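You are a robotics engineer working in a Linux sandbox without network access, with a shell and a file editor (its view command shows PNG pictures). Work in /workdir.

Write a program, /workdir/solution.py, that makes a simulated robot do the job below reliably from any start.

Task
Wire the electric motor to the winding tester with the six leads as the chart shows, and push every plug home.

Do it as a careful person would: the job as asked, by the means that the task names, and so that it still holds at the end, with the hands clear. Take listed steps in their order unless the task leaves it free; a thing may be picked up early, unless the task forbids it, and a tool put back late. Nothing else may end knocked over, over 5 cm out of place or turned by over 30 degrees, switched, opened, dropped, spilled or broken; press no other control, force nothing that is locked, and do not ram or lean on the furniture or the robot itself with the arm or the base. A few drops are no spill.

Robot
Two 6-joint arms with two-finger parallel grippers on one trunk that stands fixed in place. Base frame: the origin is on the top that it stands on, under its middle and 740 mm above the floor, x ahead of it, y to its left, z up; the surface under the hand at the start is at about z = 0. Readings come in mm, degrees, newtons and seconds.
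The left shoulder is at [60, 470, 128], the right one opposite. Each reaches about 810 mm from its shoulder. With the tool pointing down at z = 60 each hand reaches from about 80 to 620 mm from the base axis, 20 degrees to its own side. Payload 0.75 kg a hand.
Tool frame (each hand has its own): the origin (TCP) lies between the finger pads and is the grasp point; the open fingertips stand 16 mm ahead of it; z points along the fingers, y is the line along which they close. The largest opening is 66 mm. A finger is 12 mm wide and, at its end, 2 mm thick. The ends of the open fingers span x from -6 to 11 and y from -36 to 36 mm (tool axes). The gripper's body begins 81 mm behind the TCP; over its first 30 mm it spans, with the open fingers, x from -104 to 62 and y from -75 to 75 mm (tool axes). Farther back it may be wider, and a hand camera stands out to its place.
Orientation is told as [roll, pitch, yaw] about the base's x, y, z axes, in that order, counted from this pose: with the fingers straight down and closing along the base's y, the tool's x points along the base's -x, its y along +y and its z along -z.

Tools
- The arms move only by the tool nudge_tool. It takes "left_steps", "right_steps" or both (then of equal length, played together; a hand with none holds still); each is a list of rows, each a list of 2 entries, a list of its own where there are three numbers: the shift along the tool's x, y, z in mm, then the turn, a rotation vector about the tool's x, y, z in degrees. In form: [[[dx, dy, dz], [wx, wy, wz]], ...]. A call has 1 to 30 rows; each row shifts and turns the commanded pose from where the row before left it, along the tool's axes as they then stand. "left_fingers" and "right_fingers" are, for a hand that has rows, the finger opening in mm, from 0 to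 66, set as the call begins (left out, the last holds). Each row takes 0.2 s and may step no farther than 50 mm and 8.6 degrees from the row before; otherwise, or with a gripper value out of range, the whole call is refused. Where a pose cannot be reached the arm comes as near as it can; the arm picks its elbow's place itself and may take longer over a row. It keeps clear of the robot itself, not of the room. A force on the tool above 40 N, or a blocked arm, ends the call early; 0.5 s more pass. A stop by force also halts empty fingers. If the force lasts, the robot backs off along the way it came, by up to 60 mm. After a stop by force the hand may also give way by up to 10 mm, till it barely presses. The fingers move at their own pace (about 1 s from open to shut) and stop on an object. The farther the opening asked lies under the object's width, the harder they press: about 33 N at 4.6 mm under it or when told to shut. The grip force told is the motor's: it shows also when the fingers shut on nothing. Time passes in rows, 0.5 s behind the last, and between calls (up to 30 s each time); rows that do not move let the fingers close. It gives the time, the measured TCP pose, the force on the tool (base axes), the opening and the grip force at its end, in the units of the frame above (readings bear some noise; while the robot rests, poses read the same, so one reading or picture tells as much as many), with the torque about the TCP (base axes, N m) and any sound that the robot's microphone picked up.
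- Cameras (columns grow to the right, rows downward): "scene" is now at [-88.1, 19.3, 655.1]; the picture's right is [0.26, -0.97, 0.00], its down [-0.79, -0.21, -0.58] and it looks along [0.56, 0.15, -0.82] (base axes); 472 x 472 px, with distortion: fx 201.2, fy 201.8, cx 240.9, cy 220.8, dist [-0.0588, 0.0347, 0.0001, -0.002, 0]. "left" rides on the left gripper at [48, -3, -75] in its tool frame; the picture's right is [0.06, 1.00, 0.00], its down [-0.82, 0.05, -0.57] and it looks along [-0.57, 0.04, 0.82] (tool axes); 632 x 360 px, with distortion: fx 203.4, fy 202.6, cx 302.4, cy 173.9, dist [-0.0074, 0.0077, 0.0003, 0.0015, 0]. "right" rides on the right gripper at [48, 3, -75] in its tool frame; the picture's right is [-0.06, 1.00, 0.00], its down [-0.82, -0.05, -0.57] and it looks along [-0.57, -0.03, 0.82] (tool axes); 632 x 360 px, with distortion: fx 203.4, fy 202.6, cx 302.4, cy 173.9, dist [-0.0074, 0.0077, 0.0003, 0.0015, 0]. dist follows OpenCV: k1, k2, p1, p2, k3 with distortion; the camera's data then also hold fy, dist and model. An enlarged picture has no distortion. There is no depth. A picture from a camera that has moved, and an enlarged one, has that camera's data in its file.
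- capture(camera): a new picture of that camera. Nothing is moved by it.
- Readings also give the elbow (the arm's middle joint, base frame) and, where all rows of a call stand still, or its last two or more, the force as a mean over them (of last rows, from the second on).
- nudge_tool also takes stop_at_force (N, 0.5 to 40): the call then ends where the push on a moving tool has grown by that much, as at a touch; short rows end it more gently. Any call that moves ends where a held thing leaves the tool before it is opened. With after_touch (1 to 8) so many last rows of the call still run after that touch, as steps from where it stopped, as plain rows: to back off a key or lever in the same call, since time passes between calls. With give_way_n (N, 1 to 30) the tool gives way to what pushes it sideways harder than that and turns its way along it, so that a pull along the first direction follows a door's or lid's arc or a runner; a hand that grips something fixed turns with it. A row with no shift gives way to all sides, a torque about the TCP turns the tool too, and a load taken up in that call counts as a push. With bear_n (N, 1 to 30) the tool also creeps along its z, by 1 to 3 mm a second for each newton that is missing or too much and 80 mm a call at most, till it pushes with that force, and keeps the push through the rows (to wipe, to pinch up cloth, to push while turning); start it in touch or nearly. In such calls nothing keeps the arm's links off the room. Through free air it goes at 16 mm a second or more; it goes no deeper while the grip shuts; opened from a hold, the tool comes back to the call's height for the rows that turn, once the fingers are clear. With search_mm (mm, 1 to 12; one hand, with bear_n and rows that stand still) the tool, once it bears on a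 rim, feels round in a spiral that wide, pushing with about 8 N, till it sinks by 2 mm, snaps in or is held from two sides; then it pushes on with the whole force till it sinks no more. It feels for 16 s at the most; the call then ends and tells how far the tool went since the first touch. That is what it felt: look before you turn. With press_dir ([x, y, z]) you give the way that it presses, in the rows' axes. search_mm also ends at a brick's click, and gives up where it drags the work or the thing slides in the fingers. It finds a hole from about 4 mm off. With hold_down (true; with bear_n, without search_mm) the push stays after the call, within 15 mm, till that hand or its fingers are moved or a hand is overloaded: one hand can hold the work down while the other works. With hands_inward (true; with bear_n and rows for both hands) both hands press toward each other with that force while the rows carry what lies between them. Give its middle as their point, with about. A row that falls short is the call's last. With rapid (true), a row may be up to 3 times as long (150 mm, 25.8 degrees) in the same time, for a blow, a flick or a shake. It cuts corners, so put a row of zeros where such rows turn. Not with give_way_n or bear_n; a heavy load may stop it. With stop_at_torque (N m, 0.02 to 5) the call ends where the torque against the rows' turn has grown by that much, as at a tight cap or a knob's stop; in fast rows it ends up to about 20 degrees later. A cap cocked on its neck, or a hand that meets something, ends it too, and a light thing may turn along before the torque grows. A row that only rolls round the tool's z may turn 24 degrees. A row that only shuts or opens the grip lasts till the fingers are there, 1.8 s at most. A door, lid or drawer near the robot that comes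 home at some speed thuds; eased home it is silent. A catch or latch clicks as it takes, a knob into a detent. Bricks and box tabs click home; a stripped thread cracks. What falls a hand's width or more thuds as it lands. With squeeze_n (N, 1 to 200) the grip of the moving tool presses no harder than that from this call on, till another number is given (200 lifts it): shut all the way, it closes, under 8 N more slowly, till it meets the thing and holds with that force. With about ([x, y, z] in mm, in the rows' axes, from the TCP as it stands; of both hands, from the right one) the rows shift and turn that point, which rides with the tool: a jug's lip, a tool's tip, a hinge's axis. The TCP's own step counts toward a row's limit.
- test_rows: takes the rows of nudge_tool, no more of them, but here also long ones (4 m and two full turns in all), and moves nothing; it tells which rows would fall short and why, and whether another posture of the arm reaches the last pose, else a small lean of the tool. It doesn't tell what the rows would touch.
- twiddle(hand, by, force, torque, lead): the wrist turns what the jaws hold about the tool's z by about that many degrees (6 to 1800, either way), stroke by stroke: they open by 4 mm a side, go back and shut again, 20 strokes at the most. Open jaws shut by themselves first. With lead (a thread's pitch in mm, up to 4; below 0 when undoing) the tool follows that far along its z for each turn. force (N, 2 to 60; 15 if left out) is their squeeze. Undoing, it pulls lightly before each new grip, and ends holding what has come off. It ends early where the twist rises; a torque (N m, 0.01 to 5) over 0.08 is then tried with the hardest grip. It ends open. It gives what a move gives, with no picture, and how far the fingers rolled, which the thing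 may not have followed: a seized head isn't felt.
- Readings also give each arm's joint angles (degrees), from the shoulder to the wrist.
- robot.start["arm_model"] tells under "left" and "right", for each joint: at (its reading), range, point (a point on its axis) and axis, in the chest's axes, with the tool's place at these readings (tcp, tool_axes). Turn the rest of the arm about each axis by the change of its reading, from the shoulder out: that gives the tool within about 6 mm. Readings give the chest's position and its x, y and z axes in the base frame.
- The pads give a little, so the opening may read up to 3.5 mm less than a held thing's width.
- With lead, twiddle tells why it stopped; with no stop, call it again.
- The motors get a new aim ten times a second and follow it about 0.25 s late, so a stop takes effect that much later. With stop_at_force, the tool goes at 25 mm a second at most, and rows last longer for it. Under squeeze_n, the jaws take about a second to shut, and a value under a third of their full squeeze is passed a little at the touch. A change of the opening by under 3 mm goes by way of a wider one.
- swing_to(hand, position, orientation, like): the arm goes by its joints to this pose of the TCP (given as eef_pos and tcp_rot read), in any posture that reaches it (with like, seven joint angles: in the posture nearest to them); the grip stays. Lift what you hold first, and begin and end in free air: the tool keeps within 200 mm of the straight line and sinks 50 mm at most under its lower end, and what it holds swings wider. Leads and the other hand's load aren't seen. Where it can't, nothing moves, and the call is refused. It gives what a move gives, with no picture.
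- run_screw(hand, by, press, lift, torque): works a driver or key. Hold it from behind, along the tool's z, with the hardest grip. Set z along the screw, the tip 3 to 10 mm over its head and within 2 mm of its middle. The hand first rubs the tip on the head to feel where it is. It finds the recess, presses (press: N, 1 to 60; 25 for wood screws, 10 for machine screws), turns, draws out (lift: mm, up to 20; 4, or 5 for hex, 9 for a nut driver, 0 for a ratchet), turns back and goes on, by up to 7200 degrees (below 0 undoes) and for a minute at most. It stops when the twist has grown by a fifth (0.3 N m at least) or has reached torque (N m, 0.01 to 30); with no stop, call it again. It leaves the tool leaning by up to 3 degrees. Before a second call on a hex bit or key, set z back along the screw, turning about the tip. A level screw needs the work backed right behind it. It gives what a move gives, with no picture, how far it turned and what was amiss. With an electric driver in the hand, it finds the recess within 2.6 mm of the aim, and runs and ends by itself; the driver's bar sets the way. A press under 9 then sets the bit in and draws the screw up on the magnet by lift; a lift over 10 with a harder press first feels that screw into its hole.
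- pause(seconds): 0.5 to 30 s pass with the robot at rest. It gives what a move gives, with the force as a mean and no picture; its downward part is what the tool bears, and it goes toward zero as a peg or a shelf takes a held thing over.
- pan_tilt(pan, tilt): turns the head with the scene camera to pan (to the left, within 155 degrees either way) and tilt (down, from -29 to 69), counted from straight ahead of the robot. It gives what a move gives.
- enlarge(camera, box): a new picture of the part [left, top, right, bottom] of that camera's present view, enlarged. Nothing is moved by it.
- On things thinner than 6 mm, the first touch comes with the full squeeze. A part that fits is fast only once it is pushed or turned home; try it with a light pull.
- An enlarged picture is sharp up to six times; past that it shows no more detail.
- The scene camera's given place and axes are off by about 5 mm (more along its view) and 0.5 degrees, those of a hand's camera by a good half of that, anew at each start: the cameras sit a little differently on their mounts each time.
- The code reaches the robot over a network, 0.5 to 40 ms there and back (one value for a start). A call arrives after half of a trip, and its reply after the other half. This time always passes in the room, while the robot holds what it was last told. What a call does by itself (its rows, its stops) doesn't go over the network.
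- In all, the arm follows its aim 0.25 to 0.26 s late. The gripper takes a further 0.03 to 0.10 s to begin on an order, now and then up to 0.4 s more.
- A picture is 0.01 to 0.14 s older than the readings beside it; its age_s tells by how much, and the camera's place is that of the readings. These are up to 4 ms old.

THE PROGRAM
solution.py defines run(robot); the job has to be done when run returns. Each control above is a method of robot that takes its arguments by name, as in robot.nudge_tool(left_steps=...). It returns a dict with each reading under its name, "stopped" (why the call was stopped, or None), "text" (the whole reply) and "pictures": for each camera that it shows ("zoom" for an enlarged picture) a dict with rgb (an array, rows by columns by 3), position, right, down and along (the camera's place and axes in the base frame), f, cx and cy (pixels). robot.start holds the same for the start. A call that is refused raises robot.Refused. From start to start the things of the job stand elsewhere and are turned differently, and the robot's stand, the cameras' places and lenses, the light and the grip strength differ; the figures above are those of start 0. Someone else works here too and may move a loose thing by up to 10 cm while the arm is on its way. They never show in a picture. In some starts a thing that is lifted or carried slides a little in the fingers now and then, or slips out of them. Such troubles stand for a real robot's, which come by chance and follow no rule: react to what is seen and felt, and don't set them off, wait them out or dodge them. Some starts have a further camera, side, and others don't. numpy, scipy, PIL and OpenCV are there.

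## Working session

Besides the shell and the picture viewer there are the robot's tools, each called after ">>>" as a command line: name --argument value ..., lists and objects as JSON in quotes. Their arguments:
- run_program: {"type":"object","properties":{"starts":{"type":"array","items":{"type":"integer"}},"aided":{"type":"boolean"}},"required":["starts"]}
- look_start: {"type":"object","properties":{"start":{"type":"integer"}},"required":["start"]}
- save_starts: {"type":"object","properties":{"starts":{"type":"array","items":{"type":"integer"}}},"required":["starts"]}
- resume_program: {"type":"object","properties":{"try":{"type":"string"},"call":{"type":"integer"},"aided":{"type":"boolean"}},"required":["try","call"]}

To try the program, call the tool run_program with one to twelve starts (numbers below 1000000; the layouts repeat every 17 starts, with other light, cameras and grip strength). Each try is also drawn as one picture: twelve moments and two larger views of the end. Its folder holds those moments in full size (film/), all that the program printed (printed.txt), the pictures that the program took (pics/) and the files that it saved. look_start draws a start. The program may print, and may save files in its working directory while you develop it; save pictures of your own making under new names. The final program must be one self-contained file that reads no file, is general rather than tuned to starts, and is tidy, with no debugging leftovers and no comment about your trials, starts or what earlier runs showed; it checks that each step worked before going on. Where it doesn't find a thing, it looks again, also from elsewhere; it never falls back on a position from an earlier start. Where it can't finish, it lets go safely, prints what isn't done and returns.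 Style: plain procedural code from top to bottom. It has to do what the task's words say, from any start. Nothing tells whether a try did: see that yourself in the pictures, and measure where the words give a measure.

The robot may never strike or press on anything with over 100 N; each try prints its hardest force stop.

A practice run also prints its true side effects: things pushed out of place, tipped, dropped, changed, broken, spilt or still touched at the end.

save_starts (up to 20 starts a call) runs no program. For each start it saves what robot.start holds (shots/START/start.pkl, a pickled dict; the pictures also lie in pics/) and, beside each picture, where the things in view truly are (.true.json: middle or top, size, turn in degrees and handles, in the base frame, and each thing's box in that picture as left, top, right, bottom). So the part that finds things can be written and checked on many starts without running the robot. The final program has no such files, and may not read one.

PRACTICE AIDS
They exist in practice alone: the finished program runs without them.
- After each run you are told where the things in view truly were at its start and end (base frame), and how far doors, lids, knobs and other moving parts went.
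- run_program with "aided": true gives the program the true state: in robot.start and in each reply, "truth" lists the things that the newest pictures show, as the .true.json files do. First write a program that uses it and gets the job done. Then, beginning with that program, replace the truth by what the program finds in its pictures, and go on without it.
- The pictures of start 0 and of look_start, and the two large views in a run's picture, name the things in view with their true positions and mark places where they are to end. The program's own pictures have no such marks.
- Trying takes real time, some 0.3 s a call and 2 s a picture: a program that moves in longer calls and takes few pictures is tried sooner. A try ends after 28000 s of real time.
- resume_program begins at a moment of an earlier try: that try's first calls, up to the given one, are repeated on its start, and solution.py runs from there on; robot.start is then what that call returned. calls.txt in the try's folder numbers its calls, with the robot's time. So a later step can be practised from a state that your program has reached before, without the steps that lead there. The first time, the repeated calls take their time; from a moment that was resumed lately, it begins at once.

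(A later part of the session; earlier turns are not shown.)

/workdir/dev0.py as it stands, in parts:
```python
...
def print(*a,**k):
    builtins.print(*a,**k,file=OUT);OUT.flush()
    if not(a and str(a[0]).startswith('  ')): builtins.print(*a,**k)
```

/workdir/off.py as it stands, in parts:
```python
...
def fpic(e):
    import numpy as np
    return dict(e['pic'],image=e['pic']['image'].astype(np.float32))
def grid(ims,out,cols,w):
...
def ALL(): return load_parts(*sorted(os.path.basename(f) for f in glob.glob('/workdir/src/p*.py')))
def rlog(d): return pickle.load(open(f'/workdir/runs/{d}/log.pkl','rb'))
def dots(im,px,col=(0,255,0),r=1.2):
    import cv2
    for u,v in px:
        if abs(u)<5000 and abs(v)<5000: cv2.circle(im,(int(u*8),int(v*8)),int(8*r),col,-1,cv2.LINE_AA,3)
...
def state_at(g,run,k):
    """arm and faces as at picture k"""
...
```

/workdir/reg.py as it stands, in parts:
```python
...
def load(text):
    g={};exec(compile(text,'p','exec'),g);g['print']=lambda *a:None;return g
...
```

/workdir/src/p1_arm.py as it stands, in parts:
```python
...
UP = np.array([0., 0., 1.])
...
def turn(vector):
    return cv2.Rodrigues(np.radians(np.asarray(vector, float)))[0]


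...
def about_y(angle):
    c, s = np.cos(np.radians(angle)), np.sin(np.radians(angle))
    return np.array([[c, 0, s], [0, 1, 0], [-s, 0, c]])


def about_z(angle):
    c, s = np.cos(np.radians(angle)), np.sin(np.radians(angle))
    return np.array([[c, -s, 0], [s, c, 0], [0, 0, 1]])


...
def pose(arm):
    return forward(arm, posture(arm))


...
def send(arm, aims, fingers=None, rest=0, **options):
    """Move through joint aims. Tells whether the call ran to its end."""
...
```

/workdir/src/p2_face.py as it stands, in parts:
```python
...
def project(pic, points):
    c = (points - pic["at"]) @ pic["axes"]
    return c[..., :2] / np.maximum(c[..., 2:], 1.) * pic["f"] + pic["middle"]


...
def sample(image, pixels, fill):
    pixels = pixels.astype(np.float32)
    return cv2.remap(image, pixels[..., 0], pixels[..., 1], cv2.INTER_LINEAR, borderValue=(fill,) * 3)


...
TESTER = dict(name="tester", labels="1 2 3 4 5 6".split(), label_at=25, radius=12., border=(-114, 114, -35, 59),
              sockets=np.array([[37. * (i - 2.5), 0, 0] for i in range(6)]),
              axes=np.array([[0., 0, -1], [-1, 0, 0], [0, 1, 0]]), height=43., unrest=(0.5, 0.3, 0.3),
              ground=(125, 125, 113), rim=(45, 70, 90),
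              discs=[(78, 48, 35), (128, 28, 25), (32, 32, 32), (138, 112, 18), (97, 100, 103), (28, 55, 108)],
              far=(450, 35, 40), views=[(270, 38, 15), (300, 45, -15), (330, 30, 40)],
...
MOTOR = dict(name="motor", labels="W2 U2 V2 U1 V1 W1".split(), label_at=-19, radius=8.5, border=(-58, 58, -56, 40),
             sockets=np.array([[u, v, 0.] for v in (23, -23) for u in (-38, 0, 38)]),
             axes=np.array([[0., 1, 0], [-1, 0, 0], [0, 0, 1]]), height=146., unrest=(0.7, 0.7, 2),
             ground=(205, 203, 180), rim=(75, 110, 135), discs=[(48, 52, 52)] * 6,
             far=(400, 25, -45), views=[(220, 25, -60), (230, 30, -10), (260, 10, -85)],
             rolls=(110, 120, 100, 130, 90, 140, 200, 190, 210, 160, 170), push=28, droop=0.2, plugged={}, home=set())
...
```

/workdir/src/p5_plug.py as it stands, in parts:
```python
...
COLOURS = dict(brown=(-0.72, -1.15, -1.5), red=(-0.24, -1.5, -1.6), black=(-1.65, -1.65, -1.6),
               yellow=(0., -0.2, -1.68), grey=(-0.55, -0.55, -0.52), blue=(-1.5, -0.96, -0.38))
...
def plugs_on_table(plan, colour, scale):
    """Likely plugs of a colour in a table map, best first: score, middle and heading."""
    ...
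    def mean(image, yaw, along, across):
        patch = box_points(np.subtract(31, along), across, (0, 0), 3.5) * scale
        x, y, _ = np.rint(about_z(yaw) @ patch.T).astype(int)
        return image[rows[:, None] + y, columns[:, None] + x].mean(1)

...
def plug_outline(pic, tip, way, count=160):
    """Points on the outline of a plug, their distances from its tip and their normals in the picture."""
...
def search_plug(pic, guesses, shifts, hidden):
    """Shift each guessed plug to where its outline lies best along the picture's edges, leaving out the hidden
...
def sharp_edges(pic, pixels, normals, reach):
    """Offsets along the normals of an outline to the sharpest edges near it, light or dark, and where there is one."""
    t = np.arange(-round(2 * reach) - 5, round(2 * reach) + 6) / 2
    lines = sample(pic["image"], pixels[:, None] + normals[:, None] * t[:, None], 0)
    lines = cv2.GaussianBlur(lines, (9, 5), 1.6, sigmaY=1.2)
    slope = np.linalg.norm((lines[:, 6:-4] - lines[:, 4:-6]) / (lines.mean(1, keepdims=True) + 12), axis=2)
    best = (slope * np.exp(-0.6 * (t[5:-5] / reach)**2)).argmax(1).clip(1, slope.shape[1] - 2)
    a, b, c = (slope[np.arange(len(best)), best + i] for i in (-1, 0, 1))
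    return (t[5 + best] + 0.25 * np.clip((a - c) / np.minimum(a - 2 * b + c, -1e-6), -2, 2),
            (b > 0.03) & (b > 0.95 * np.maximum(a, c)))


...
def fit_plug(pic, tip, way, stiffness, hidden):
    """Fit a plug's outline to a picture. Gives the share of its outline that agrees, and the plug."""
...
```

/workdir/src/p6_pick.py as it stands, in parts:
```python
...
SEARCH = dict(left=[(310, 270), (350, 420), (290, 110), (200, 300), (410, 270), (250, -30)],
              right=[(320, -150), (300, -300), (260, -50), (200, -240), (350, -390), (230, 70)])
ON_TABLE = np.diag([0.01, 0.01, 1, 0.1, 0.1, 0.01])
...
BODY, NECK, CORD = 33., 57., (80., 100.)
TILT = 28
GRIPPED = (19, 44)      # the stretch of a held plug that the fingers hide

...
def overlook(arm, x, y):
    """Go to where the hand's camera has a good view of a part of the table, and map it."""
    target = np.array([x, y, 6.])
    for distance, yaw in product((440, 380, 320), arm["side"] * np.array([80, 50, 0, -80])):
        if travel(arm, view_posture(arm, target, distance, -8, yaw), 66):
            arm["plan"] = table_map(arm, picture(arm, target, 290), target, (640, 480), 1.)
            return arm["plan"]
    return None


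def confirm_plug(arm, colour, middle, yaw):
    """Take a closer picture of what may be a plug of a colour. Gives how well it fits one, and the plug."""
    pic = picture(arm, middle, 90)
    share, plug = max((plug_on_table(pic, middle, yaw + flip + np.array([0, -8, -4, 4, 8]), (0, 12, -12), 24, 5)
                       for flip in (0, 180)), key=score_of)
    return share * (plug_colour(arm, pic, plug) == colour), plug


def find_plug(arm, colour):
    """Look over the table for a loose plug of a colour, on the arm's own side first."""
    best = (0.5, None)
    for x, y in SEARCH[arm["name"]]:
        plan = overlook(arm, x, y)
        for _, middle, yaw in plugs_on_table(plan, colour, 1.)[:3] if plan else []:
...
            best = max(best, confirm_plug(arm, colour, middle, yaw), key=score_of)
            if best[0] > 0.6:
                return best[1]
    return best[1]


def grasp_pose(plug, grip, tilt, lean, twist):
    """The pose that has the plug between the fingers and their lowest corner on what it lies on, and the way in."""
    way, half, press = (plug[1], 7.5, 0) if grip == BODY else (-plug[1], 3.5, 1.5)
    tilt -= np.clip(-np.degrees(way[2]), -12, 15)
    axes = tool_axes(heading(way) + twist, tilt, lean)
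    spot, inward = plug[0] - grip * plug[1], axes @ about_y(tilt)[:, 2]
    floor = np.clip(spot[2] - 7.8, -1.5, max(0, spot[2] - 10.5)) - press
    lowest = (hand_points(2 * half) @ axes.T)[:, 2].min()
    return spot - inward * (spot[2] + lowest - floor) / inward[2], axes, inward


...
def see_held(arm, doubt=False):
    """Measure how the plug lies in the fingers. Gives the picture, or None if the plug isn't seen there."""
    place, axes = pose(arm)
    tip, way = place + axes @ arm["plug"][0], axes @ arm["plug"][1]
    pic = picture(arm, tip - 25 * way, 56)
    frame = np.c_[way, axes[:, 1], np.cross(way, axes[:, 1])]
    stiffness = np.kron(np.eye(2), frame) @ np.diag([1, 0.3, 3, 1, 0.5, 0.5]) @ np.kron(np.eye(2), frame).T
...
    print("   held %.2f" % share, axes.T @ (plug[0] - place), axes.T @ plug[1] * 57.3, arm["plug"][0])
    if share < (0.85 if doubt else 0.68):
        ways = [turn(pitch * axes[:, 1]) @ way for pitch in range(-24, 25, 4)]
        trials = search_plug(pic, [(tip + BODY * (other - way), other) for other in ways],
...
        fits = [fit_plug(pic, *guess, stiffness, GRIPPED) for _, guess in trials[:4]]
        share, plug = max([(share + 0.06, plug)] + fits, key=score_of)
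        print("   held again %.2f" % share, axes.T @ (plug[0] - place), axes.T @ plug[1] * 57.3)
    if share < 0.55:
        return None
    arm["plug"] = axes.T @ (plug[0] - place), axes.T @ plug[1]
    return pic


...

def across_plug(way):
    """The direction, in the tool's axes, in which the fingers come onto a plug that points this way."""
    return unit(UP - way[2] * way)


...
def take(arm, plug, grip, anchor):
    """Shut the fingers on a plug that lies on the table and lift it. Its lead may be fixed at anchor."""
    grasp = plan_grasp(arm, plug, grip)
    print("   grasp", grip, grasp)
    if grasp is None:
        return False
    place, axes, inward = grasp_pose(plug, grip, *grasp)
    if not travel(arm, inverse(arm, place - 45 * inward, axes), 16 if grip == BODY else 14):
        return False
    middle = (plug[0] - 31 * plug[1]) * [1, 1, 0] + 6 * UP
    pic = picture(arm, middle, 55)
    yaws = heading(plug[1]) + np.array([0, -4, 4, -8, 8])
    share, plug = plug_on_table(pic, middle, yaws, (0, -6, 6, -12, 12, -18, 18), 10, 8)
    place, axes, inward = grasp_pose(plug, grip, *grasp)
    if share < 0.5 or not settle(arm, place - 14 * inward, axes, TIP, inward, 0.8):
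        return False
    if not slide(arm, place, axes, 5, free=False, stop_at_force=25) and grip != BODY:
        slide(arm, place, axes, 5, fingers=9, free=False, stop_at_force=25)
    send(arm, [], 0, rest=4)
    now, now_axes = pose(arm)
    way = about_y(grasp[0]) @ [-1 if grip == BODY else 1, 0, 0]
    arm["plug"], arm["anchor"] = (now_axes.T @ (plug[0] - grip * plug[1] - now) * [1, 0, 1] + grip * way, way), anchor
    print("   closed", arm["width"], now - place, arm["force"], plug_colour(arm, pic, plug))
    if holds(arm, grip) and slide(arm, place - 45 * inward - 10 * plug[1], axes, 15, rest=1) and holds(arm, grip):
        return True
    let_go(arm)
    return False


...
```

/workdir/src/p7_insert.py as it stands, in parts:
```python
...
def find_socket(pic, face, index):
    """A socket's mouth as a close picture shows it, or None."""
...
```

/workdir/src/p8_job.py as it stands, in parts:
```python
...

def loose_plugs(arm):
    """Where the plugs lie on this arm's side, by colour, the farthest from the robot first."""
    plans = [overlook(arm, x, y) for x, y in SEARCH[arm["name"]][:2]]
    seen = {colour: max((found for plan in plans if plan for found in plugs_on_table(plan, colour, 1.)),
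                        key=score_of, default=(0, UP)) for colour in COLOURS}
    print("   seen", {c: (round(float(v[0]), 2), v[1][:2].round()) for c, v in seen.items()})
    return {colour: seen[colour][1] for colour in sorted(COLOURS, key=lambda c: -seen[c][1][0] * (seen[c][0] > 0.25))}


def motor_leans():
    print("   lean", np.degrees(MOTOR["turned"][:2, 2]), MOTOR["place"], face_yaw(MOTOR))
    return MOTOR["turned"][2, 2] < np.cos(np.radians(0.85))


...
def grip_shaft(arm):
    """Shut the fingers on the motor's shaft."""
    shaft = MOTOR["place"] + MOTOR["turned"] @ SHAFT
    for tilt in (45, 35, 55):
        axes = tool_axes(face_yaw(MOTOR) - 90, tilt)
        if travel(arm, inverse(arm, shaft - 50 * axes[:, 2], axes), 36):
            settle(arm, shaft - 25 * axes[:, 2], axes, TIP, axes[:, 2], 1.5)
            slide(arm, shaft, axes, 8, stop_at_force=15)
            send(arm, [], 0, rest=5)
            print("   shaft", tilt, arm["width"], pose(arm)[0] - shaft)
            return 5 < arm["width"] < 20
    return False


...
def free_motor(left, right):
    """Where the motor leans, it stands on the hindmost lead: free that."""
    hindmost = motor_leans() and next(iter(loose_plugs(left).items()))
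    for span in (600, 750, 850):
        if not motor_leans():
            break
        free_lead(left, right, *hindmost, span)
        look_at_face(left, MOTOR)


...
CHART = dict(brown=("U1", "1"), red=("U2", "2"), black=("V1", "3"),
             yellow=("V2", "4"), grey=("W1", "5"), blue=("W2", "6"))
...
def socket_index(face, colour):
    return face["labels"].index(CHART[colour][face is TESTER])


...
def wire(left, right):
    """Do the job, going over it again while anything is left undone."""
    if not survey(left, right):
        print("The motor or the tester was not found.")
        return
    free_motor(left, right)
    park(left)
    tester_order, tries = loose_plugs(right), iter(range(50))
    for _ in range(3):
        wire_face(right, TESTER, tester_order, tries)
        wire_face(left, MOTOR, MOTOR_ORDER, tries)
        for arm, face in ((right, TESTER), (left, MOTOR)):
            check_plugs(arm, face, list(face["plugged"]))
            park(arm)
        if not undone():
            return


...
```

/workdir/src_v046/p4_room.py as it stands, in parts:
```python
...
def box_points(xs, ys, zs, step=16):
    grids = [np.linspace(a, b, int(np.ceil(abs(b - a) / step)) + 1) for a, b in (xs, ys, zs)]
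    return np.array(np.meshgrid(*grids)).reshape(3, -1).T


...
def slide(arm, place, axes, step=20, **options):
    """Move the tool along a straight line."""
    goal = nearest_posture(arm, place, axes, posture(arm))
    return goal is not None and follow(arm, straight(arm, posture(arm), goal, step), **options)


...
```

View /workdir/v/a.png

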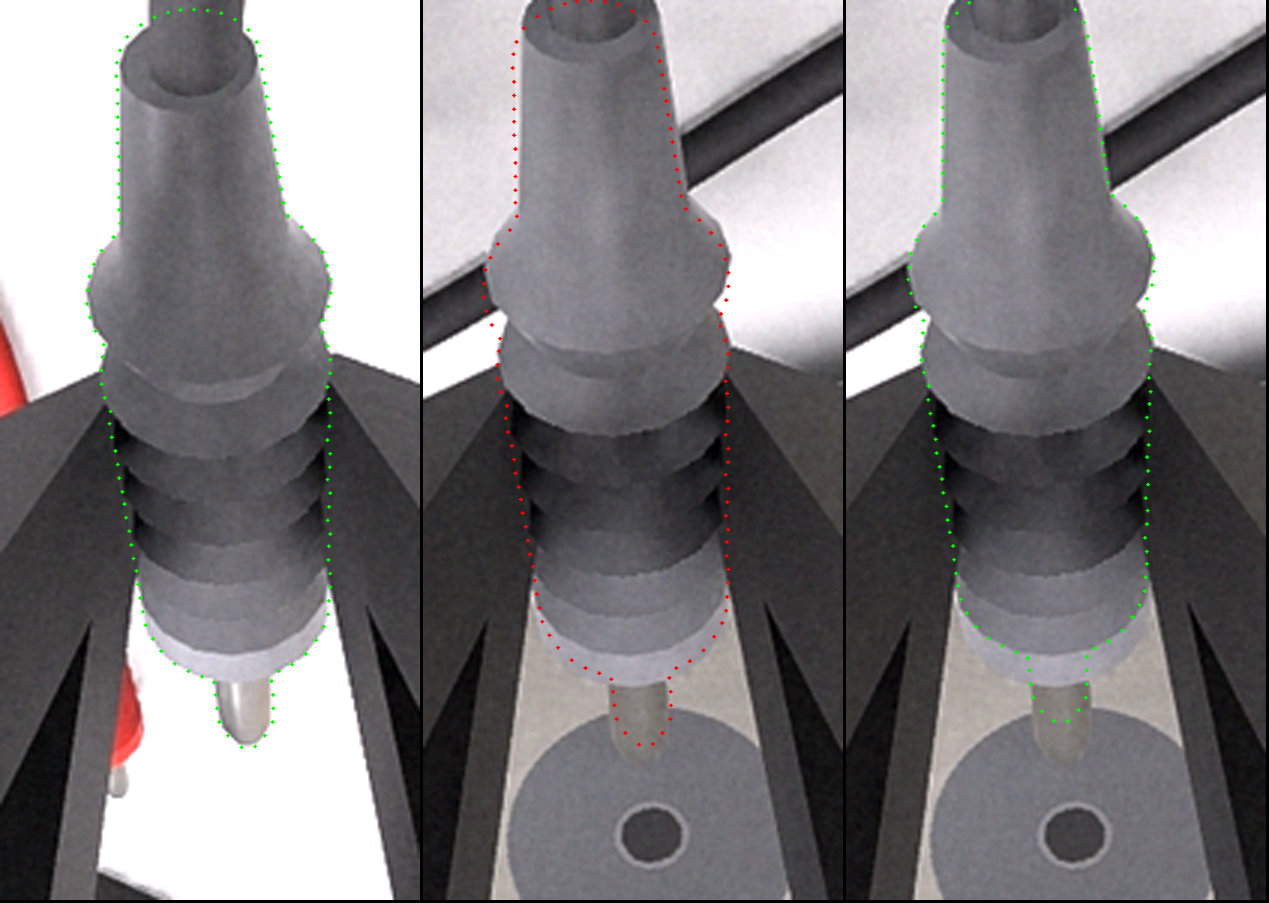

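```bash
cd /workdir && cat > t38.py <<'E'
from off import *
import re
out=[]
for d in sorted(glob.glob('runs/04[236]*')):
    run=os.path.basename(d);P=[e for e in rlog(run) if e['tag']=='pic'];cur=None;tag={}
    for l in open(d+'/out.txt'):
        if '==' in l: cur=tuple(l.split()[1:3])
        m=re.search(r'\[pic (\d+)',l)
        if m: tag[int(m[1])]=cur
    for k,e in enumerate(P):
        if e['name']=='see_held': out.append(dict(run=run,k=k,tag=tag[k],first=P[k-1]['name']=='take',e=e))
pickle.dump(out,open('held.pkl','wb'));print(len(out))
E
python t38.py; cat > t39.py <<'E'
from off import *
import copy
from multiprocessing import Pool
g=ALL();globals().update(g);np.set_printoptions(precision=2,suppress=True,linewidth=200);cv2.setNumThreads(1)
H=pickle.load(open('held.pkl','rb'))
def make(w):
    def sharp_edges(pic, pixels, normals, reach):
        t = np.arange(-round(2 * reach) - 5, round(2 * reach) + 6) / 2
        lines = sample(pic["image"], pixels[:, None] + normals[:, None] * t[:, None], 0)
        lines = cv2.GaussianBlur(lines, (9, 5), 1.6, sigmaY=1.2)
        d=(lines[:, 6:-4] - lines[:, 4:-6]) / (lines.mean(1, keepdims=True) + 12)
        slope = np.linalg.norm(d+w*(d-d.mean(2,keepdims=True)), axis=2)
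        best = (slope * np.exp(-0.6 * (t[5:-5] / reach)**2)).argmax(1).clip(1, slope.shape[1] - 2)
        a, b, c = (slope[np.arange(len(best)), best + i] for i in (-1, 0, 1))
        return (t[5 + best] + 0.25 * np.clip((a - c) / np.minimum(a - 2 * b + c, -1e-6), -2, 2),(b > 0.03) & (b > 0.95 * np.maximum(a, c)))
    return sharp_edges
WS=(0,1.5,3)
def one(h):
    r=[]
    for w in WS:
        L=[];g['sharp_edges']=make(w);g['print']=lambda *a:L.append(float(a[0].split()[-1]));g['picture']=lambda *a:fpic(h['e'])
        a=copy.deepcopy(h['e']['arm']);see_held(a);r.append(np.r_[L[-1],a['plug'][0]-h['e']['arm']['plug'][0]])
    return r
with Pool(2) as p: R=np.array(p.map(one,H))
pickle.dump(R,open('heldR.pkl','wb'))
for face in ('tester','motor'):
  for c in COLOURS:
    m=np.array([h['tag']==(face,c) and not h['first'] for h in H])
    print(face,c,m.sum(),*['| %.2f %.2f d %.2f %.2f'%(R[m,i,0].mean(),R[m,i,0].min(),np.linalg.norm(R[m,i,1:],axis=1).mean(),np.linalg.norm(R[m,i,1:],axis=1).max()) for i in range(len(WS))])
for h,r in zip(H,R):
    if np.abs(r[:,1:]-r[0,1:]).max()>0.8 or r[0,0]<0.85: print(h['run'],h['k'],h['tag'],int(h['first']),*r)
E
time python t39.py
```

```text
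614
tester brown 28 | 0.97 0.94 d 0.32 2.13 | 0.98 0.94 d 0.33 2.16 | 0.98 0.95 d 0.34 2.18
tester red 24 | 0.97 0.94 d 0.29 0.88 | 0.98 0.94 d 0.31 0.85 | 0.98 0.96 d 0.32 0.84
tester black 24 | 0.98 0.95 d 0.33 1.03 | 0.98 0.95 d 0.33 1.03 | 0.98 0.95 d 0.34 1.03
tester yellow 28 | 0.95 0.91 d 0.54 3.69 | 0.98 0.92 d 0.58 3.67 | 0.97 0.91 d 0.60 3.63
tester grey 31 | 0.84 0.71 d 0.57 3.23 | 0.90 0.81 d 0.43 2.58 | 0.91 0.83 d 0.45 2.64
tester blue 24 | 0.96 0.90 d 0.29 1.10 | 0.98 0.94 d 0.32 1.09 | 0.98 0.95 d 0.35 1.06
motor brown 24 | 0.89 0.83 d 0.47 1.87 | 0.90 0.82 d 0.46 1.86 | 0.91 0.78 d 0.45 1.86
motor red 27 | 0.90 0.75 d 0.70 5.04 | 0.95 0.86 d 0.69 5.01 | 0.94 0.84 d 0.68 4.93
motor black 25 | 0.87 0.72 d 0.54 0.86 | 0.87 0.73 d 0.54 0.85 | 0.89 0.80 d 0.55 0.92
motor yellow 26 | 0.89 0.75 d 0.66 1.69 | 0.95 0.89 d 0.58 1.65 | 0.92 0.77 d 0.53 1.58
motor grey 26 | 0.90 0.77 d 0.66 1.54 | 0.95 0.92 d 0.68 1.49 | 0.95 0.92 d 0.69 1.49
motor blue 27 | 0.88 0.79 d 0.38 0.95 | 0.92 0.79 d 0.39 0.91 | 0.94 0.83 d 0.38 0.81
042_start33 73 ('motor', 'yellow') 0 [ 0.83 -0.34 -0.05 -0.02] [ 0.97 -0.37 -0.05  0.01] [ 0.97 -0.35 -0.03  0.02]
042_start33 91 ('motor', 'black') 0 [ 0.78 -0.22  0.12 -0.12] [ 0.82 -0.2   0.09 -0.14] [ 0.83 -0.19  0.1  -0.14]
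042_start36 77 ('motor', 'grey') 0 [ 0.83  0.1   0.08 -0.51] [ 0.94  0.08  0.05 -0.49] [ 0.93  0.07  0.06 -0.48]
042_start36 84 ('motor', 'red') 0 [ 0.84 -0.66  0.13  0.51] [ 0.91 -0.3   0.15  0.16] [ 0.96 -0.28  0.12  0.15]
042_start39 63 ('tester', 'grey') 0 [ 0.76  0.08 -0.21  0.17] [ 0.88  0.04 -0.3   0.13] [ 0.89  0.01 -0.33  0.17]
042_start44 51 ('tester', 'grey') 0 [ 0.77 -0.1  -0.31  0.09] [ 0.93 -0.06 -0.29  0.05] [ 0.92 -0.05 -0.28  0.11]
043_start40 43 ('tester', 'grey') 0 [ 0.83 -0.03 -0.29  0.17] [ 0.91 -0.04 -0.23  0.01] [ 0.94 -0.03 -0.28  0.07]
043_start40 88 ('motor', 'black') 1 [ 0.78 -0.49 -0.42 -1.32] [ 0.79 -0.26 -0.45 -1.43] [ 0.83 -0.35 -0.41 -1.45]
043_start40 89 ('motor', 'black') 0 [ 0.72 -0.31  0.24 -0.34] [ 0.73 -0.21  0.24 -0.46] [ 0.83 -0.27  0.15 -0.46]
043_start42 73 ('motor', 'grey') 0 [ 0.77  0.1   0.02 -0.71] [ 0.96  0.05  0.03 -0.64] [ 0.96  0.1   0.04 -0.67]
043_start43 79 ('motor', 'red') 0 [ 0.81  0.06 -0.12 -0.54] [ 0.86 -0.03 -0.11 -0.46] [ 0.88 -0.16 -0.06 -0.33]
043_start43 85 ('motor', 'black') 0 [ 0.83 -0.    0.04 -0.66] [ 0.84 -0.01  0.04 -0.65] [ 0.92 -0.    0.05 -0.64]
043_start43 97 ('motor', 'brown') 0 [ 0.83 -0.15 -0.01 -0.33] [ 0.86 -0.14 -0.   -0.31] [ 0.88 -0.2   0.03 -0.3 ]
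043_start45 104 ('motor', 'black') 0 [ 0.84 -0.48  0.01  0.22] [ 0.82 -0.44  0.01  0.12] [ 0.8  -0.37  0.01  0.04]
043_start45 110 ('motor', 'blue') 0 [ 0.82 -0.13 -0.35 -0.33] [ 0.83  0.24 -0.33 -0.78] [ 0.89  0.21 -0.3  -0.72]
043_start46 75 ('motor', 'red') 0 [ 0.83 -0.25  0.33 -0.22] [ 0.94 -0.07  0.28 -0.35] [ 0.95 -0.12  0.29 -0.32]
043_start47 51 ('tester', 'grey') 0 [ 0.82 -0.02 -0.32 -0.09] [ 0.9   0.05 -0.35 -0.07] [ 0.89  0.02 -0.28 -0.11]
043_start47 68 ('motor', 'yellow') 0 [ 0.84  0.16 -0.11 -0.76] [ 0.89  0.13 -0.16 -0.7 ] [ 0.87  0.16 -0.09 -0.67]
043_start47 80 ('motor', 'red') 0 [ 0.75 -0.1  -0.02 -0.41] [ 0.92 -0.26  0.11 -0.23] [ 0.97 -0.23  0.07 -0.23]
043_start48 59 ('tester', 'grey') 0 [ 0.82  0.03 -0.33  0.14] [ 0.92  0.03 -0.39  0.12] [ 0.93  0.04 -0.39  0.13]
043_start48 89 ('motor', 'blue') 0 [ 0.82  0.16  0.09 -0.07] [ 0.89  0.18  0.09 -0.12] [ 0.9   0.19  0.12 -0.11]
043_start49 62 ('tester', 'grey') 0 [0.71 0.12 0.07 0.37] [ 0.88  0.19 -0.01  0.22] [ 0.88  0.21 -0.02  0.27]
043_start49 161 ('motor', 'yellow') 1 [0.82 0.49 0.35 0.07] [0.88 0.42 0.35 0.21] [0.86 0.43 0.37 0.23]
043_start49 168 ('motor', 'yellow') 1 [0.75 0.42 0.06 1.18] [0.78 0.41 0.03 1.13] [0.79 0.33 0.02 1.2 ]
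043_start49 180 ('motor', 'yellow') 1 [ 0.77 -1.38  0.51 -0.38] [ 0.74 -0.61  0.54  0.18] [ 0.69 -0.46  0.51  0.19]
046_start51 58 ('tester', 'blue') 1 [0.81 0.98 0.72 0.25] [0.85 0.97 0.71 0.25] [0.85 0.94 0.68 0.3 ]
046_start51 69 ('motor', 'yellow') 0 [ 0.75 -0.25  0.34 -0.07] [ 0.94 -0.15  0.33 -0.24] [ 0.96 -0.13  0.3  -0.25]
046_start51 87 ('motor', 'black') 0 [ 0.81  0.12  0.09 -0.6 ] [ 0.81  0.12  0.11 -0.63] [ 0.81  0.09  0.09 -0.58]
046_start52 80 ('motor', 'black') 0 [ 0.84  0.43  0.17 -0.62] [ 0.84  0.46  0.17 -0.67] [ 0.87  0.51  0.14 -0.75]
046_start52 86 ('motor', 'blue') 0 [ 0.8  -0.05 -0.07 -0.28] [ 0.85 -0.13 -0.   -0.32] [ 0.83 -0.08 -0.04 -0.37]
046_start54 30 ('tester', 'blue') 1 [ 0.78 -0.01 -0.84  0.24] [ 0.84 -0.08 -0.8   0.29] [ 0.87 -0.09 -0.83  0.32]
046_start54 57 ('tester', 'grey') 0 [ 0.82 -0.03 -0.16  0.03] [ 0.93 -0.01 -0.23 -0.04] [ 0.95 -0.01 -0.27 -0.01]
046_start54 68 ('motor', 'grey') 1 [ 0.83  0.08 -0.07  0.22] [ 0.83  0.05 -0.08  0.24] [ 0.83  0.05 -0.08  0.27]
046_start54 81 ('motor', 'black') 0 [ 0.84 -0.54  0.09  0.26] [ 0.84 -0.48  0.05  0.16] [ 0.83 -0.51  0.06  0.25]
046_start55 59 ('tester', 'grey') 0 [ 0.82  0.01 -0.22 -0.02] [ 0.89  0.03 -0.19 -0.01] [ 0.9   0.01 -0.19 -0.02]
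046_start55 69 ('motor', 'yellow') 0 [ 0.82 -0.3   0.28 -0.86] [ 0.9  -0.35  0.37 -0.79] [ 0.94 -0.39  0.39 -0.73]
046_start58 52 ('tester', 'grey') 0 [ 0.78  0.6  -0.33  1.48] [ 0.9  -0.04 -0.36  0.07] [ 0.92 -0.05 -0.37  0.04]
046_start59 55 ('tester', 'grey') 0 [ 0.82 -0.07 -0.17  0.16] [ 0.92 -0.07 -0.22  0.05] [ 0.9  -0.07 -0.23  0.03]
046_start60 54 ('tester', 'grey') 0 [ 0.79 -0.01 -0.16  0.1 ] [ 0.91 -0.09 -0.31  0.01] [ 0.93 -0.09 -0.34  0.01]
046_start61 51 ('tester', 'grey') 0 [ 0.84 -0.15 -0.27 -0.06] [ 0.9  -0.14 -0.28 -0.04] [ 0.9  -0.07 -0.3  -0.02]
046_start61 86 ('motor', 'black') 0 [ 0.8   0.08  0.11 -0.51] [ 0.85  0.02  0.07 -0.56] [ 0.83 -0.07 -0.14 -0.84]
046_start61 87 ('motor', 'black') 0 [ 0.84 -0.09 -0.01 -0.21] [ 0.87 -0.09 -0.03 -0.25] [ 0.88 -0.06 -0.03 -0.26]
046_start61 93 ('motor', 'blue') 0 [ 0.83 -0.07 -0.15 -0.39] [ 0.79  0.02 -0.08 -0.53] [ 0.85 -0.   -0.05 -0.47]
046_start61 94 ('motor', 'blue') 0 [ 0.79 -0.16  0.    0.08] [ 0.89 -0.    0.06 -0.14] [ 0.92 -0.02  0.09 -0.1 ]
046_start61 100 ('motor', 'brown') 0 [ 0.84  0.07  0.02 -0.5 ] [ 0.82  0.05  0.02 -0.49] [ 0.78  0.03  0.01 -0.48]
046_start66 73 ('motor', 'grey') 0 [ 0.82  0.01 -0.   -0.53] [ 0.94  0.04  0.04 -0.58] [ 0.94  0.06  0.02 -0.59]
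046_start67 24 ('tester', 'grey') 0 [ 0.8   1.02 -0.47  1.54] [ 0.81  0.94 -0.45  1.57] [ 0.9  -0.84 -0.29 -1.79]
046_start67 25 ('tester', 'grey') 0 [ 0.84  0.06 -0.06  0.61] [ 0.83  0.01 -0.1   0.56] [ 0.86  0.07 -0.08  0.58]
046_start67 26 ('tester', 'grey') 0 [ 0.81  0.05 -0.08  0.05] [ 0.81  0.08 -0.04  0.02] [ 0.83  0.   -0.07  0.03]
046_start67 33 ('tester', 'grey') 0 [ 0.82  1.55 -0.29  2.82] [ 0.9   0.02 -0.17  0.05] [ 0.91  0.   -0.2   0.02]
046_start67 35 ('tester', 'grey') 0 [ 0.84 -0.03  0.38  0.13] [ 0.87 -0.04  0.38 -0.  ] [ 0.85 -0.07  0.4   0.02]
046_start67 51 ('tester', 'yellow') 1 [0.72 0.68 1.66 1.8 ] [0.9  0.89 2.06 2.46] [0.92 0.85 2.12 2.5 ]
046_start67 94 ('motor', 'yellow') 0 [ 0.75  0.07 -0.02 -0.48] [ 0.95 -0.07  0.05 -0.34] [ 0.95 -0.15  0.07 -0.26]
046_start67 106 ('motor', 'red') 0 [ 0.82 -0.37 -0.02  0.07] [ 0.88  0.03 -0.1  -0.43] [ 0.88  0.05 -0.09 -0.42]
046_start67 112 ('motor', 'black') 0 [ 0.78 -0.12  0.12 -0.23] [ 0.78  0.08  0.08 -0.54] [ 0.85  0.18  0.06 -0.62]
046_start67 118 ('motor', 'blue') 0 [ 0.83  0.   -0.   -0.38] [ 0.95 -0.07  0.04 -0.3 ] [ 0.96 -0.06  0.04 -0.3 ]
real	0m56.766s
user	1m24.106s
sys	0m22.362s
```

```bash
cd /workdir && cat > t40.py <<'E'
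from off import *
import copy,re
from multiprocessing import Pool
exec(open('t39.py').read().split('WS=')[0])
T=[]
for d in sorted(glob.glob('runs/046*'))+['runs/045_start49']:
    run=os.path.basename(d);P=[e for e in rlog(run) if e['tag']=='pic'];L=open(d+'/out.txt').read().split('\n')
    for i,l in enumerate(L):
        m=re.search(r'\[pic (\d+)',l)
        if m and P[int(m[1])]['name'] in('take','confirm_plug'):
            e=P[int(m[1])]
            for l2 in L[i+1:i+3]:
                m2=re.match(r'\s+on table ([\d.]+) ([\d.]+) \[(.*?)\] (\S+) (\S+)',l2)
                if m2:
                    way=about_z(float(m2[4]))@about_y(-float(m2[5]))[:,0];T.append((run,int(m[1]),e['name'],e,np.array(m2[3].split(),float)+31*way,way))
def one(t):
    r=[]
    for w in (0,2.5):
        g['sharp_edges']=make(w);s,(tip,way)=fit_plug(fpic(t[3]),t[4],t[5],ON_TABLE,(0,0));r.append(np.r_[s,tip-31*way])
    return r
with Pool(2) as p: R=np.array(p.map(one,T))
for name in ('take','confirm_plug'):
  for lo,hi in ((0,.3),(.3,.5),(.5,.6),(.6,.7),(.7,.85),(.85,1.1)):
    m=np.array([t[2]==name for t in T])&(R[:,0,0]>=lo)&(R[:,0,0]<hi)
    if m.any(): print(name,lo,m.sum(),R[m,:,0].mean(0),R[m,:,0].min(0),R[m,:,0].max(0),np.abs(R[m,0,1:]-R[m,1,1:]).mean(0),np.abs(R[m,0,1:]-R[m,1,1:]).max(0))
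D=[]
for h in H:
    if h['first']: continue
    e=h['e'];a=e['arm']
    for f,(p,A),pl in zip((MOTOR,TESTER),e['faces'],e['plugged']): f['place'],f['turned']=p,A
    face=MOTOR if h['tag'][0]=='motor' else TESTER;i=socket_index(face,h['tag'][1]);r=[];g['print']=lambda *a:None
    if len(D)>150: break
    for w in (0,2.5):
        g['sharp_edges']=make(w);r.append(find_socket(fpic(e),face,i))
    if r[0] is not None: D.append((r[1]-r[0])@face['turned'])
print('socket',np.mean(D,0),np.std(D,0),np.abs(D).max(0))
E
time python t40.py
```

```text
take 0.5 1 [0.54 0.51] [0.54 0.51] [0.54 0.51] [0.09 0.36 0.23] [0.09 0.36 0.23]
take 0.7 7 [0.79 0.81] [0.72 0.61] [0.84 0.91] [0.34 1.6  1.34] [ 2.32 10.94  9.09]
take 0.85 163 [0.96 0.96] [0.86 0.87] [1. 1.] [0.06 0.08 0.14] [1.14 0.6  1.58]
confirm_plug 0 37 [0.21 0.23] [0.07 0.12] [0.3  0.39] [0.08 0.11 0.07] [0.4  0.51 0.26]
confirm_plug 0.3 44 [0.43 0.44] [0.31 0.29] [0.5  0.52] [0.04 0.05 0.06] [0.19 0.53 0.21]
confirm_plug 0.5 94 [0.56 0.56] [0.5 0.5] [0.6  0.63] [0.03 0.03 0.09] [0.18 0.1  0.36]
confirm_plug 0.6 56 [0.63 0.62] [0.6  0.49] [0.7  0.72] [0.05 0.03 0.16] [0.46 0.51 1.19]
confirm_plug 0.7 18 [0.8  0.81] [0.74 0.69] [0.84 0.86] [0.02 0.01 0.05] [0.06 0.05 0.14]
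confirm_plug 0.85 155 [0.96 0.97] [0.85 0.83] [1. 1.] [0.04 0.04 0.23] [0.76 0.45 1.7 ]
socket [ 0.   -0.01 -0.04] [0.03 0.02 0.08] [0.29 0.07 0.69]
real	0m50.567s
user	1m9.834s
sys	0m4.849s
```

```bash
cd /workdir && python - <<'E'
def sub(f,a,b,n=1):
    p='src/'+f;s=open(p).read();assert s.count(a)==n,(f,a,s.count(a));open(p,'w').write(s.replace(a,b))
sub('p5_plug.py','''    slope = np.linalg.norm((lines[:, 6:-4] - lines[:, 4:-6]) / (lines.mean(1, keepdims=True) + 12), axis=2)
''','''    change = (lines[:, 6:-4] - lines[:, 4:-6]) / (lines.mean(1, keepdims=True) + 12)
    slope = np.linalg.norm(change + 2.5 * (change - change.mean(2, keepdims=True)), axis=2)
''')
sub('p5_plug.py','''    """Offsets along the normals of an outline to the sharpest edges near it, light or dark, and where there is one."""''',
'''    """Offsets along the normals of an outline to the sharpest edges near it, and where there is one.
    A change of hue counts for more than one of brightness, which may be mere shading."""''')
E
cat > t41.py <<'E'
from off import *
import copy
from multiprocessing import Pool
g=ALL();globals().update(g);np.set_printoptions(precision=2,suppress=True,linewidth=200);cv2.setNumThreads(1)
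H=[h for h in pickle.load(open('held.pkl','rb')) if not h['first']]
def one(h):
    arm=h['e']['arm'];pic=fpic(h['e'])
    place, axes = pose(arm)
    tip, way = place + axes @ arm["plug"][0], axes @ arm["plug"][1]
    frame = np.c_[way, axes[:, 1], np.cross(way, axes[:, 1])]
    stiffness = np.kron(np.eye(2), frame) @ np.diag([1, 0.3, 3, 1, 0.5, 0.5]) @ np.kron(np.eye(2), frame).T
    r=[]
    for pitch in (0,-4,4):
        other=turn(pitch*axes[:,1])@way
        s,p=fit_plug(pic,tip+BODY*(other-way),other,stiffness,GRIPPED);r.append(np.r_[s,(p[0]-tip)@frame])
    return r
with Pool(2) as p: R=np.array(p.map(one,H))
print(np.abs(R[:,1:,3]-R[:,:1,3]).mean())
for h,r in zip(H,R):
    b=r[:,0].argmax()
    if np.abs(r[b,1:]-r[0,1:]).max()>0.6 or h['run']=='046_start67' and h['k']<37: print(h['run'],h['k'],h['tag'],*r)
E
time python t41.py
```

```text
0.08016074303205832
046_start67 24 ('tester', 'grey') [ 0.9  -0.09 -0.29  1.95] [ 0.91 -0.02 -0.33  1.99] [ 0.79 -0.27 -0.51 -1.85]
046_start67 25 ('tester', 'grey') [ 0.84  0.22 -0.05 -0.58] [ 0.83  0.29 -0.08 -0.47] [ 0.85  0.08 -0.06 -0.56]
046_start67 26 ('tester', 'grey') [ 0.81  0.   -0.03 -0.04] [ 0.81 -0.02 -0.01  0.05] [ 0.81 -0.08  0.01 -0.11]
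046_start67 33 ('tester', 'grey') [ 0.9  -0.02 -0.18 -0.02] [ 0.88  0.09 -0.2   0.04] [ 0.78 -0.32 -0.28 -3.37]
046_start67 34 ('tester', 'grey') [ 0.86  0.09 -0.02 -0.16] [ 0.84  0.21 -0.04 -0.01] [ 0.85 -0.11 -0.05 -0.19]
046_start67 35 ('tester', 'grey') [ 0.81  0.16  0.34 -0.12] [ 0.89 -0.13  0.48  3.11] [ 0.86 -0.12  0.4  -0.17]
046_start67 36 ('tester', 'grey') [ 0.86 -0.3  -0.02 -0.46] [ 0.85  0.05 -0.07 -0.37] [ 0.84 -0.38 -0.05 -0.47]
real	0m21.534s
user	0m40.198s
sys	0m0.756s
```

```bash
cd /workdir && python - <<'E'
def sub(f,a,b,n=1):
    p='src/'+f;s=open(p).read();assert s.count(a)==n,(f,a,s.count(a));open(p,'w').write(s.replace(a,b))
sub('p6_pick.py','''    share, plug = fit_plug(pic, tip, way, stiffness, GRIPPED)
''','''    ways = {pitch: turn(pitch * axes[:, 1]) @ way for pitch in range(-24, 25, 3)}
    guesses = {pitch: (tip + BODY * (other - way), other) for pitch, other in ways.items()}
    share, plug = max((fit_plug(pic, *guesses[pitch], stiffness, GRIPPED) for pitch in (0, -6, 6)), key=score_of)
''')
sub('p6_pick.py','''        ways = [turn(pitch * axes[:, 1]) @ way for pitch in range(-24, 25, 4)]
        trials = search_plug(pic, [(tip + BODY * (other - way), other) for other in ways],
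                             box_points((-12, 12), (-2, 2), (-3, 3), 1) @ frame.T, GRIPPED)
''','''        trials = search_plug(pic, list(guesses.values()), box_points((-12, 12), (-2, 2), (-3, 3), 1) @ frame.T, GRIPPED)
''')
sub('p6_pick.py','''    if not slide(arm, place, axes, 5, free=False, stop_at_force=25) and grip != BODY:
        slide(arm, place, axes, 5, fingers=9, free=False, stop_at_force=25)
    send(arm, [], 0, rest=4)
''','''    slide(arm, place, axes, 5, free=False, stop_at_force=25)
    if grip != BODY:
        slide(arm, place + max(pose(arm)[0][2] - place[2] - 2.5, 0) * UP, axes, fingers=10, free=False)
    shut(arm)
''')
sub('p6_pick.py','''def across_plug(way):''','''def shut(arm):
    """Shut the fingers, and again if a stop halted them."""
    if not send(arm, [], 0, rest=5):
        send(arm, [], 0, rest=5)


def across_plug(way):''')
sub('p7_insert.py','send(arm, [], 0, rest=4)','shut(arm)')
sub('p8_job.py','send(arm, [], 0, rest=5)','shut(arm)')
s=open('src/p6_pick.py').read()
i=s.index('def find_plug');j=s.index('def grasp_pose')
s=s[:i]+'''def plug_in_view(arm, colour):
    """The likeliest plug of a colour in the part of the table that the arm overlooks, and how well it fits."""
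    best = (0.5, None)
    for _, middle, yaw in plugs_on_table(arm["plan"], colour, 1.)[:3]:
        print("   candidate %.2f" % _, middle, yaw)
        best = max(best, confirm_plug(arm, colour, middle, yaw), key=score_of)
        if best[0] > SURE:
            break
    return best


def find_plugs(arm, colours):
    """Look over the table for a loose plug of each colour, on the arm's own side first. Gives those found."""
    best = dict.fromkeys(colours, (0.5, None))
    for x, y in SEARCH[arm["name"]]:
        missing = [colour for colour in colours if best[colour][0] <= SURE]
        if missing and overlook(arm, x, y):
            for colour in missing:
                best[colour] = max(best[colour], plug_in_view(arm, colour), key=score_of)
    return {colour: plug for colour, (_, plug) in best.items() if plug}


def find_plug(arm, colour):
    return find_plugs(arm, [colour]).get(colour)


'''+s[j:]
s=s.replace('''            return arm["plan"]
    return None''','''            return True
    return False''')
s=s.replace('''GRIPPED = (19, 44) ''','''SURE = 0.62             # the share of a plug's outline that must agree for the search to end
GRIPPED = (19, 44) ''')
open('src/p6_pick.py','w').write(s)
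s=open('src/p8_job.py').read()
i=s.index('def loose_plugs');j=s.index('def motor_leans')
s=s[:i]+'''def loose_plugs(arm):
    """Where the plugs lie on this arm's side, by colour, the farthest from the robot first."""
    middles = {colour: tip - 31 * way for colour, (tip, way) in find_plugs(arm, COLOURS).items()}
    print("   seen", {c: v[:2].round() for c, v in middles.items()})
    return dict(sorted(middles.items(), key=lambda item: -item[1][0]))


'''+s[j:]
s=s.replace('''    hindmost = motor_leans() and next(iter(loose_plugs(left).items()))
    for span in (600, 750, 850):
        if not motor_leans():
            break
''','''    hindmost = motor_leans() and next(iter(loose_plugs(left).items()), None)
    for span in (600, 750, 850):
        if not hindmost or not motor_leans():
            break
''')
s=s.replace('tester_order, tries = loose_plugs(right), iter(range(50))','tester_order, tries = list({**loose_plugs(right), **CHART}), iter(range(50))')
open('src/p8_job.py','w').write(s)
E
python fin.py; sed -i 's/for pitch in (0,-4,4)/for pitch in (0,-6,6)/' t41.py; python t41.py; for d in runs/04[236]*; do grep -A2 "candidate" $d/out.txt; done | grep -c . ; python - <<'E'
import glob,re
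import numpy as np
S=[]
for f in glob.glob('/workdir/runs/04[2356]*/out.txt'):
    L=open(f).read().split('\n')
    for i,l in enumerate(L):
        if 'candidate' in l:
            s=[float(x.split()[3]) for x in L[i+2:i+4] if 'on table' in x]
            S.append((max(s),min(s),'grasp' in L[i+4],f[14:26],i))
print(sorted(round(s[0],2) for s in S if s[2])[:14]);print(sorted(round(s[0],2) for s in S if not s[2])[-14:])
print(sorted(round(s[0]-s[1],2) for s in S if s[2])[:10])
E
```

```text
1418 lines; longer than 125: []
['print("The motor or the tester was not found.")', 'print("Stopped, as the robot refused a call:", refusal)', 'print("Not plugged home: " + ", ".join(undone()) if undone() else "All six leads are plugged home at both ends.")']
0.20035885906827552
046_start67 24 ('tester', 'grey') [ 0.9  -0.09 -0.29  1.95] [ 0.87  0.03 -0.31  2.05] [ 0.76 -0.56 -0.49 -1.96]
046_start67 25 ('tester', 'grey') [ 0.84  0.22 -0.05 -0.58] [0.86 0.1  0.03 3.14] [ 0.8   0.02 -0.04 -0.59]
046_start67 26 ('tester', 'grey') [ 0.81  0.   -0.03 -0.04] [0.81 0.08 0.   0.09] [ 0.81 -0.16 -0.13 -0.17]
046_start67 33 ('tester', 'grey') [ 0.9  -0.02 -0.18 -0.02] [ 0.89  0.1  -0.2   0.01] [ 0.78 -0.79 -0.31 -3.44]
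046_start67 34 ('tester', 'grey') [ 0.86  0.09 -0.02 -0.16] [ 0.84  0.22 -0.01 -0.08] [ 0.8  -0.22 -0.01 -0.22]
046_start67 35 ('tester', 'grey') [ 0.81  0.16  0.34 -0.12] [ 0.9  -0.06  0.48  3.1 ] [ 0.83 -0.32  0.38 -0.23]
046_start67 36 ('tester', 'grey') [ 0.86 -0.3  -0.02 -0.46] [ 0.88 -0.19  0.14  2.87] [ 0.78 -0.57 -0.06 -0.49]
1576
[0.6, 0.63, 0.66, 0.67, 0.7, 0.72, 0.73, 0.73, 0.73, 0.73, 0.74, 0.74, 0.75, 0.76]
[0.45, 0.45, 0.45, 0.47, 0.51, 0.53, 0.56, 0.57, 0.57, 0.6, 0.6, 0.76, 0.92, 0.96]
[0.16, 0.16, 0.16, 0.16, 0.2, 0.21, 0.23, 0.23, 0.24, 0.24]
```

```bash
cd /workdir && python - <<'E'
import glob,re
for f in sorted(glob.glob('/workdir/runs/04[2356]*/out.txt')):
    L=open(f).read().split('\n');cur=''
    for i,l in enumerate(L):
        if '==' in l: cur=l.strip()
        if 'candidate' in l:
            s=[float(x.split()[3]) for x in L[i+2:i+4] if 'on table' in x];ok='grasp' in L[i+4]
            if (ok and max(s)<0.72) or (not ok and max(s)>0.5): print(f[14:25],cur,l.strip()[10:],L[i+1].strip(),s,ok)
E
```

```text
042_start33 == tester red 6 0.23 [ 112.5 -272.5    6. ] 90.0 [pic 58 call 278] [0.57, 0.57] False
042_start36 == motor grey 8 0.48 [182.5 393.5   6. ] 84.0 [pic 70 call 361] [0.6, 0.43] False
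043_start40 == motor grey 7 0.23 [277.5 283.5   6. ] 270.0 [pic 67 call 310] [0.57, 0.49] False
043_start40 == motor grey 7 0.22 [136.5 325.5   6. ] 108.0 [pic 68 call 311] [0.51, 0.35] False
043_start45 == motor grey 7 0.47 [206.5 187.5   6. ] 78.0 [pic 73 call 311] [0.56, 0.33] False
043_start45 == motor grey 7 0.43 [203.5 193.5   6. ] 78.0 [pic 77 call 316] [0.6, 0.44] True
043_start45 == motor grey 8 0.23 [206.5 198.5   6. ] 78.0 [pic 81 call 322] [0.6, 0.29] False
043_start45 == motor grey 8 0.47 [206.5 188.5   6. ] 78.0 [pic 88 call 331] [0.63, 0.35] True
043_start49 == motor yellow 27 0.22 [287.5  97.5   6. ] 0.0 [pic 166 call 740] [0.66, 0.5] True
045_start49  0.46 [159.5 277.5   6. ] 66.0 [pic 5 call 376] [0.92, 0.62] False
045_start49  0.45 [209.5 329.5   6. ] 72.0 [pic 11 call 394] [0.96, 0.61] False
045_start49 == motor grey 0 0.20 [142.5 226.5   6. ] 246.0 [pic 13 call 397] [0.41, 0.76] False
046_start51 == motor grey 8 0.47 [213.5 397.5   6. ] 78.0 [pic 72 call 359] [0.67, 0.51] True
046_start53 == tester grey 5 0.49 [ 212.5 -147.5    6. ] 270.0 [pic 54 call 267] [0.7, 0.47] True
046_start59 == tester grey 4 0.38 [ 237.5 -330.5    6. ] 270.0 [pic 47 call 231] [0.53, 0.43] False
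```

```bash
cd /workdir && cat > t42.py <<'E'
from off import *
g=ALL();globals().update(g);np.set_printoptions(precision=2,suppress=True,linewidth=200)
ims=[]
for run,k,yaw in (('042_start36',70,84),('043_start45',73,78),('046_start51',72,78),('046_start59',47,270),('046_start53',54,270),('043_start49',166,0)):
    arm,e=state_at(g,run,k);pic=fpic(e);g['picture']=lambda *a:pic
    s,plug=confirm_plug(arm,'grey',e['args'][0],yaw);print(s,plug)
    c=project(pic,plug[0]-31*plug[1]).astype(int);x0,y0=max(c[0]-110,0),max(c[1]-140,0)
    im=cv2.resize(np.clip(pic['image'][y0:y0+280,x0:x0+220]*200/np.percentile(pic['image'],97),0,255).astype(np.uint8),None,fx=2,fy=2,interpolation=cv2.INTER_CUBIC)
    dots(im,(project(pic,plug_outline(pic,*plug,60)[0])-[x0,y0]+.5)*2-.5,(0,255,0),1);ims.append(im)
grid(ims,'a',3,400)
E
python t42.py
```

```text
   on table 0.23 0.62 [179.1  385.22  10.31] 78 12
   on table 0.18 0.46 [179.7  380.23  10.21] -89 11
0.6211453744493393 (array([185.62, 414.79,  16.97]), array([0.21, 0.95, 0.21]))
   on table 0.24 0.59 [205.26 184.66   6.01] 71 0
   on table 0.22 0.34 [210.89 177.92  10.28] -102 8
0.5892116182572614 (array([215.45, 213.93,   6.06]), array([0.33, 0.94, 0.  ]))
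   on table 0.21 0.69 [208.58 384.94  11.04] 76 -5
   on table 0.18 0.49 [208.31 381.56  10.06] -106 11
0.694560669456067 (array([216.05, 414.9 ,   8.31]), array([ 0.24,  0.97, -0.09]))
   on table 0.20 0.58 [ 239.71 -337.27    6.19] -80 -4
   on table 0.19 0.47 [ 236.64 -318.23   10.25] 99 12
0.5798319327731093 (array([ 245.23, -367.7 ,    4.  ]), array([ 0.18, -0.98, -0.07]))
   on table 0.23 0.73 [ 211.81 -148.29   10.28] -89 -10
   on table 0.21 0.45 [ 212.56 -140.92   10.08] 97 -9
0.7288135593220338 (array([ 212.13, -178.8 ,    4.78]), array([ 0.01, -0.98, -0.18]))
   on table 0.30 0.74 [288.27  99.92   9.18] 5 -8
   on table 0.24 0.48 [282.33  99.36   5.84] -176 0
0.0 (array([318.87, 102.65,   5.06]), array([ 0.99,  0.09, -0.13]))
```

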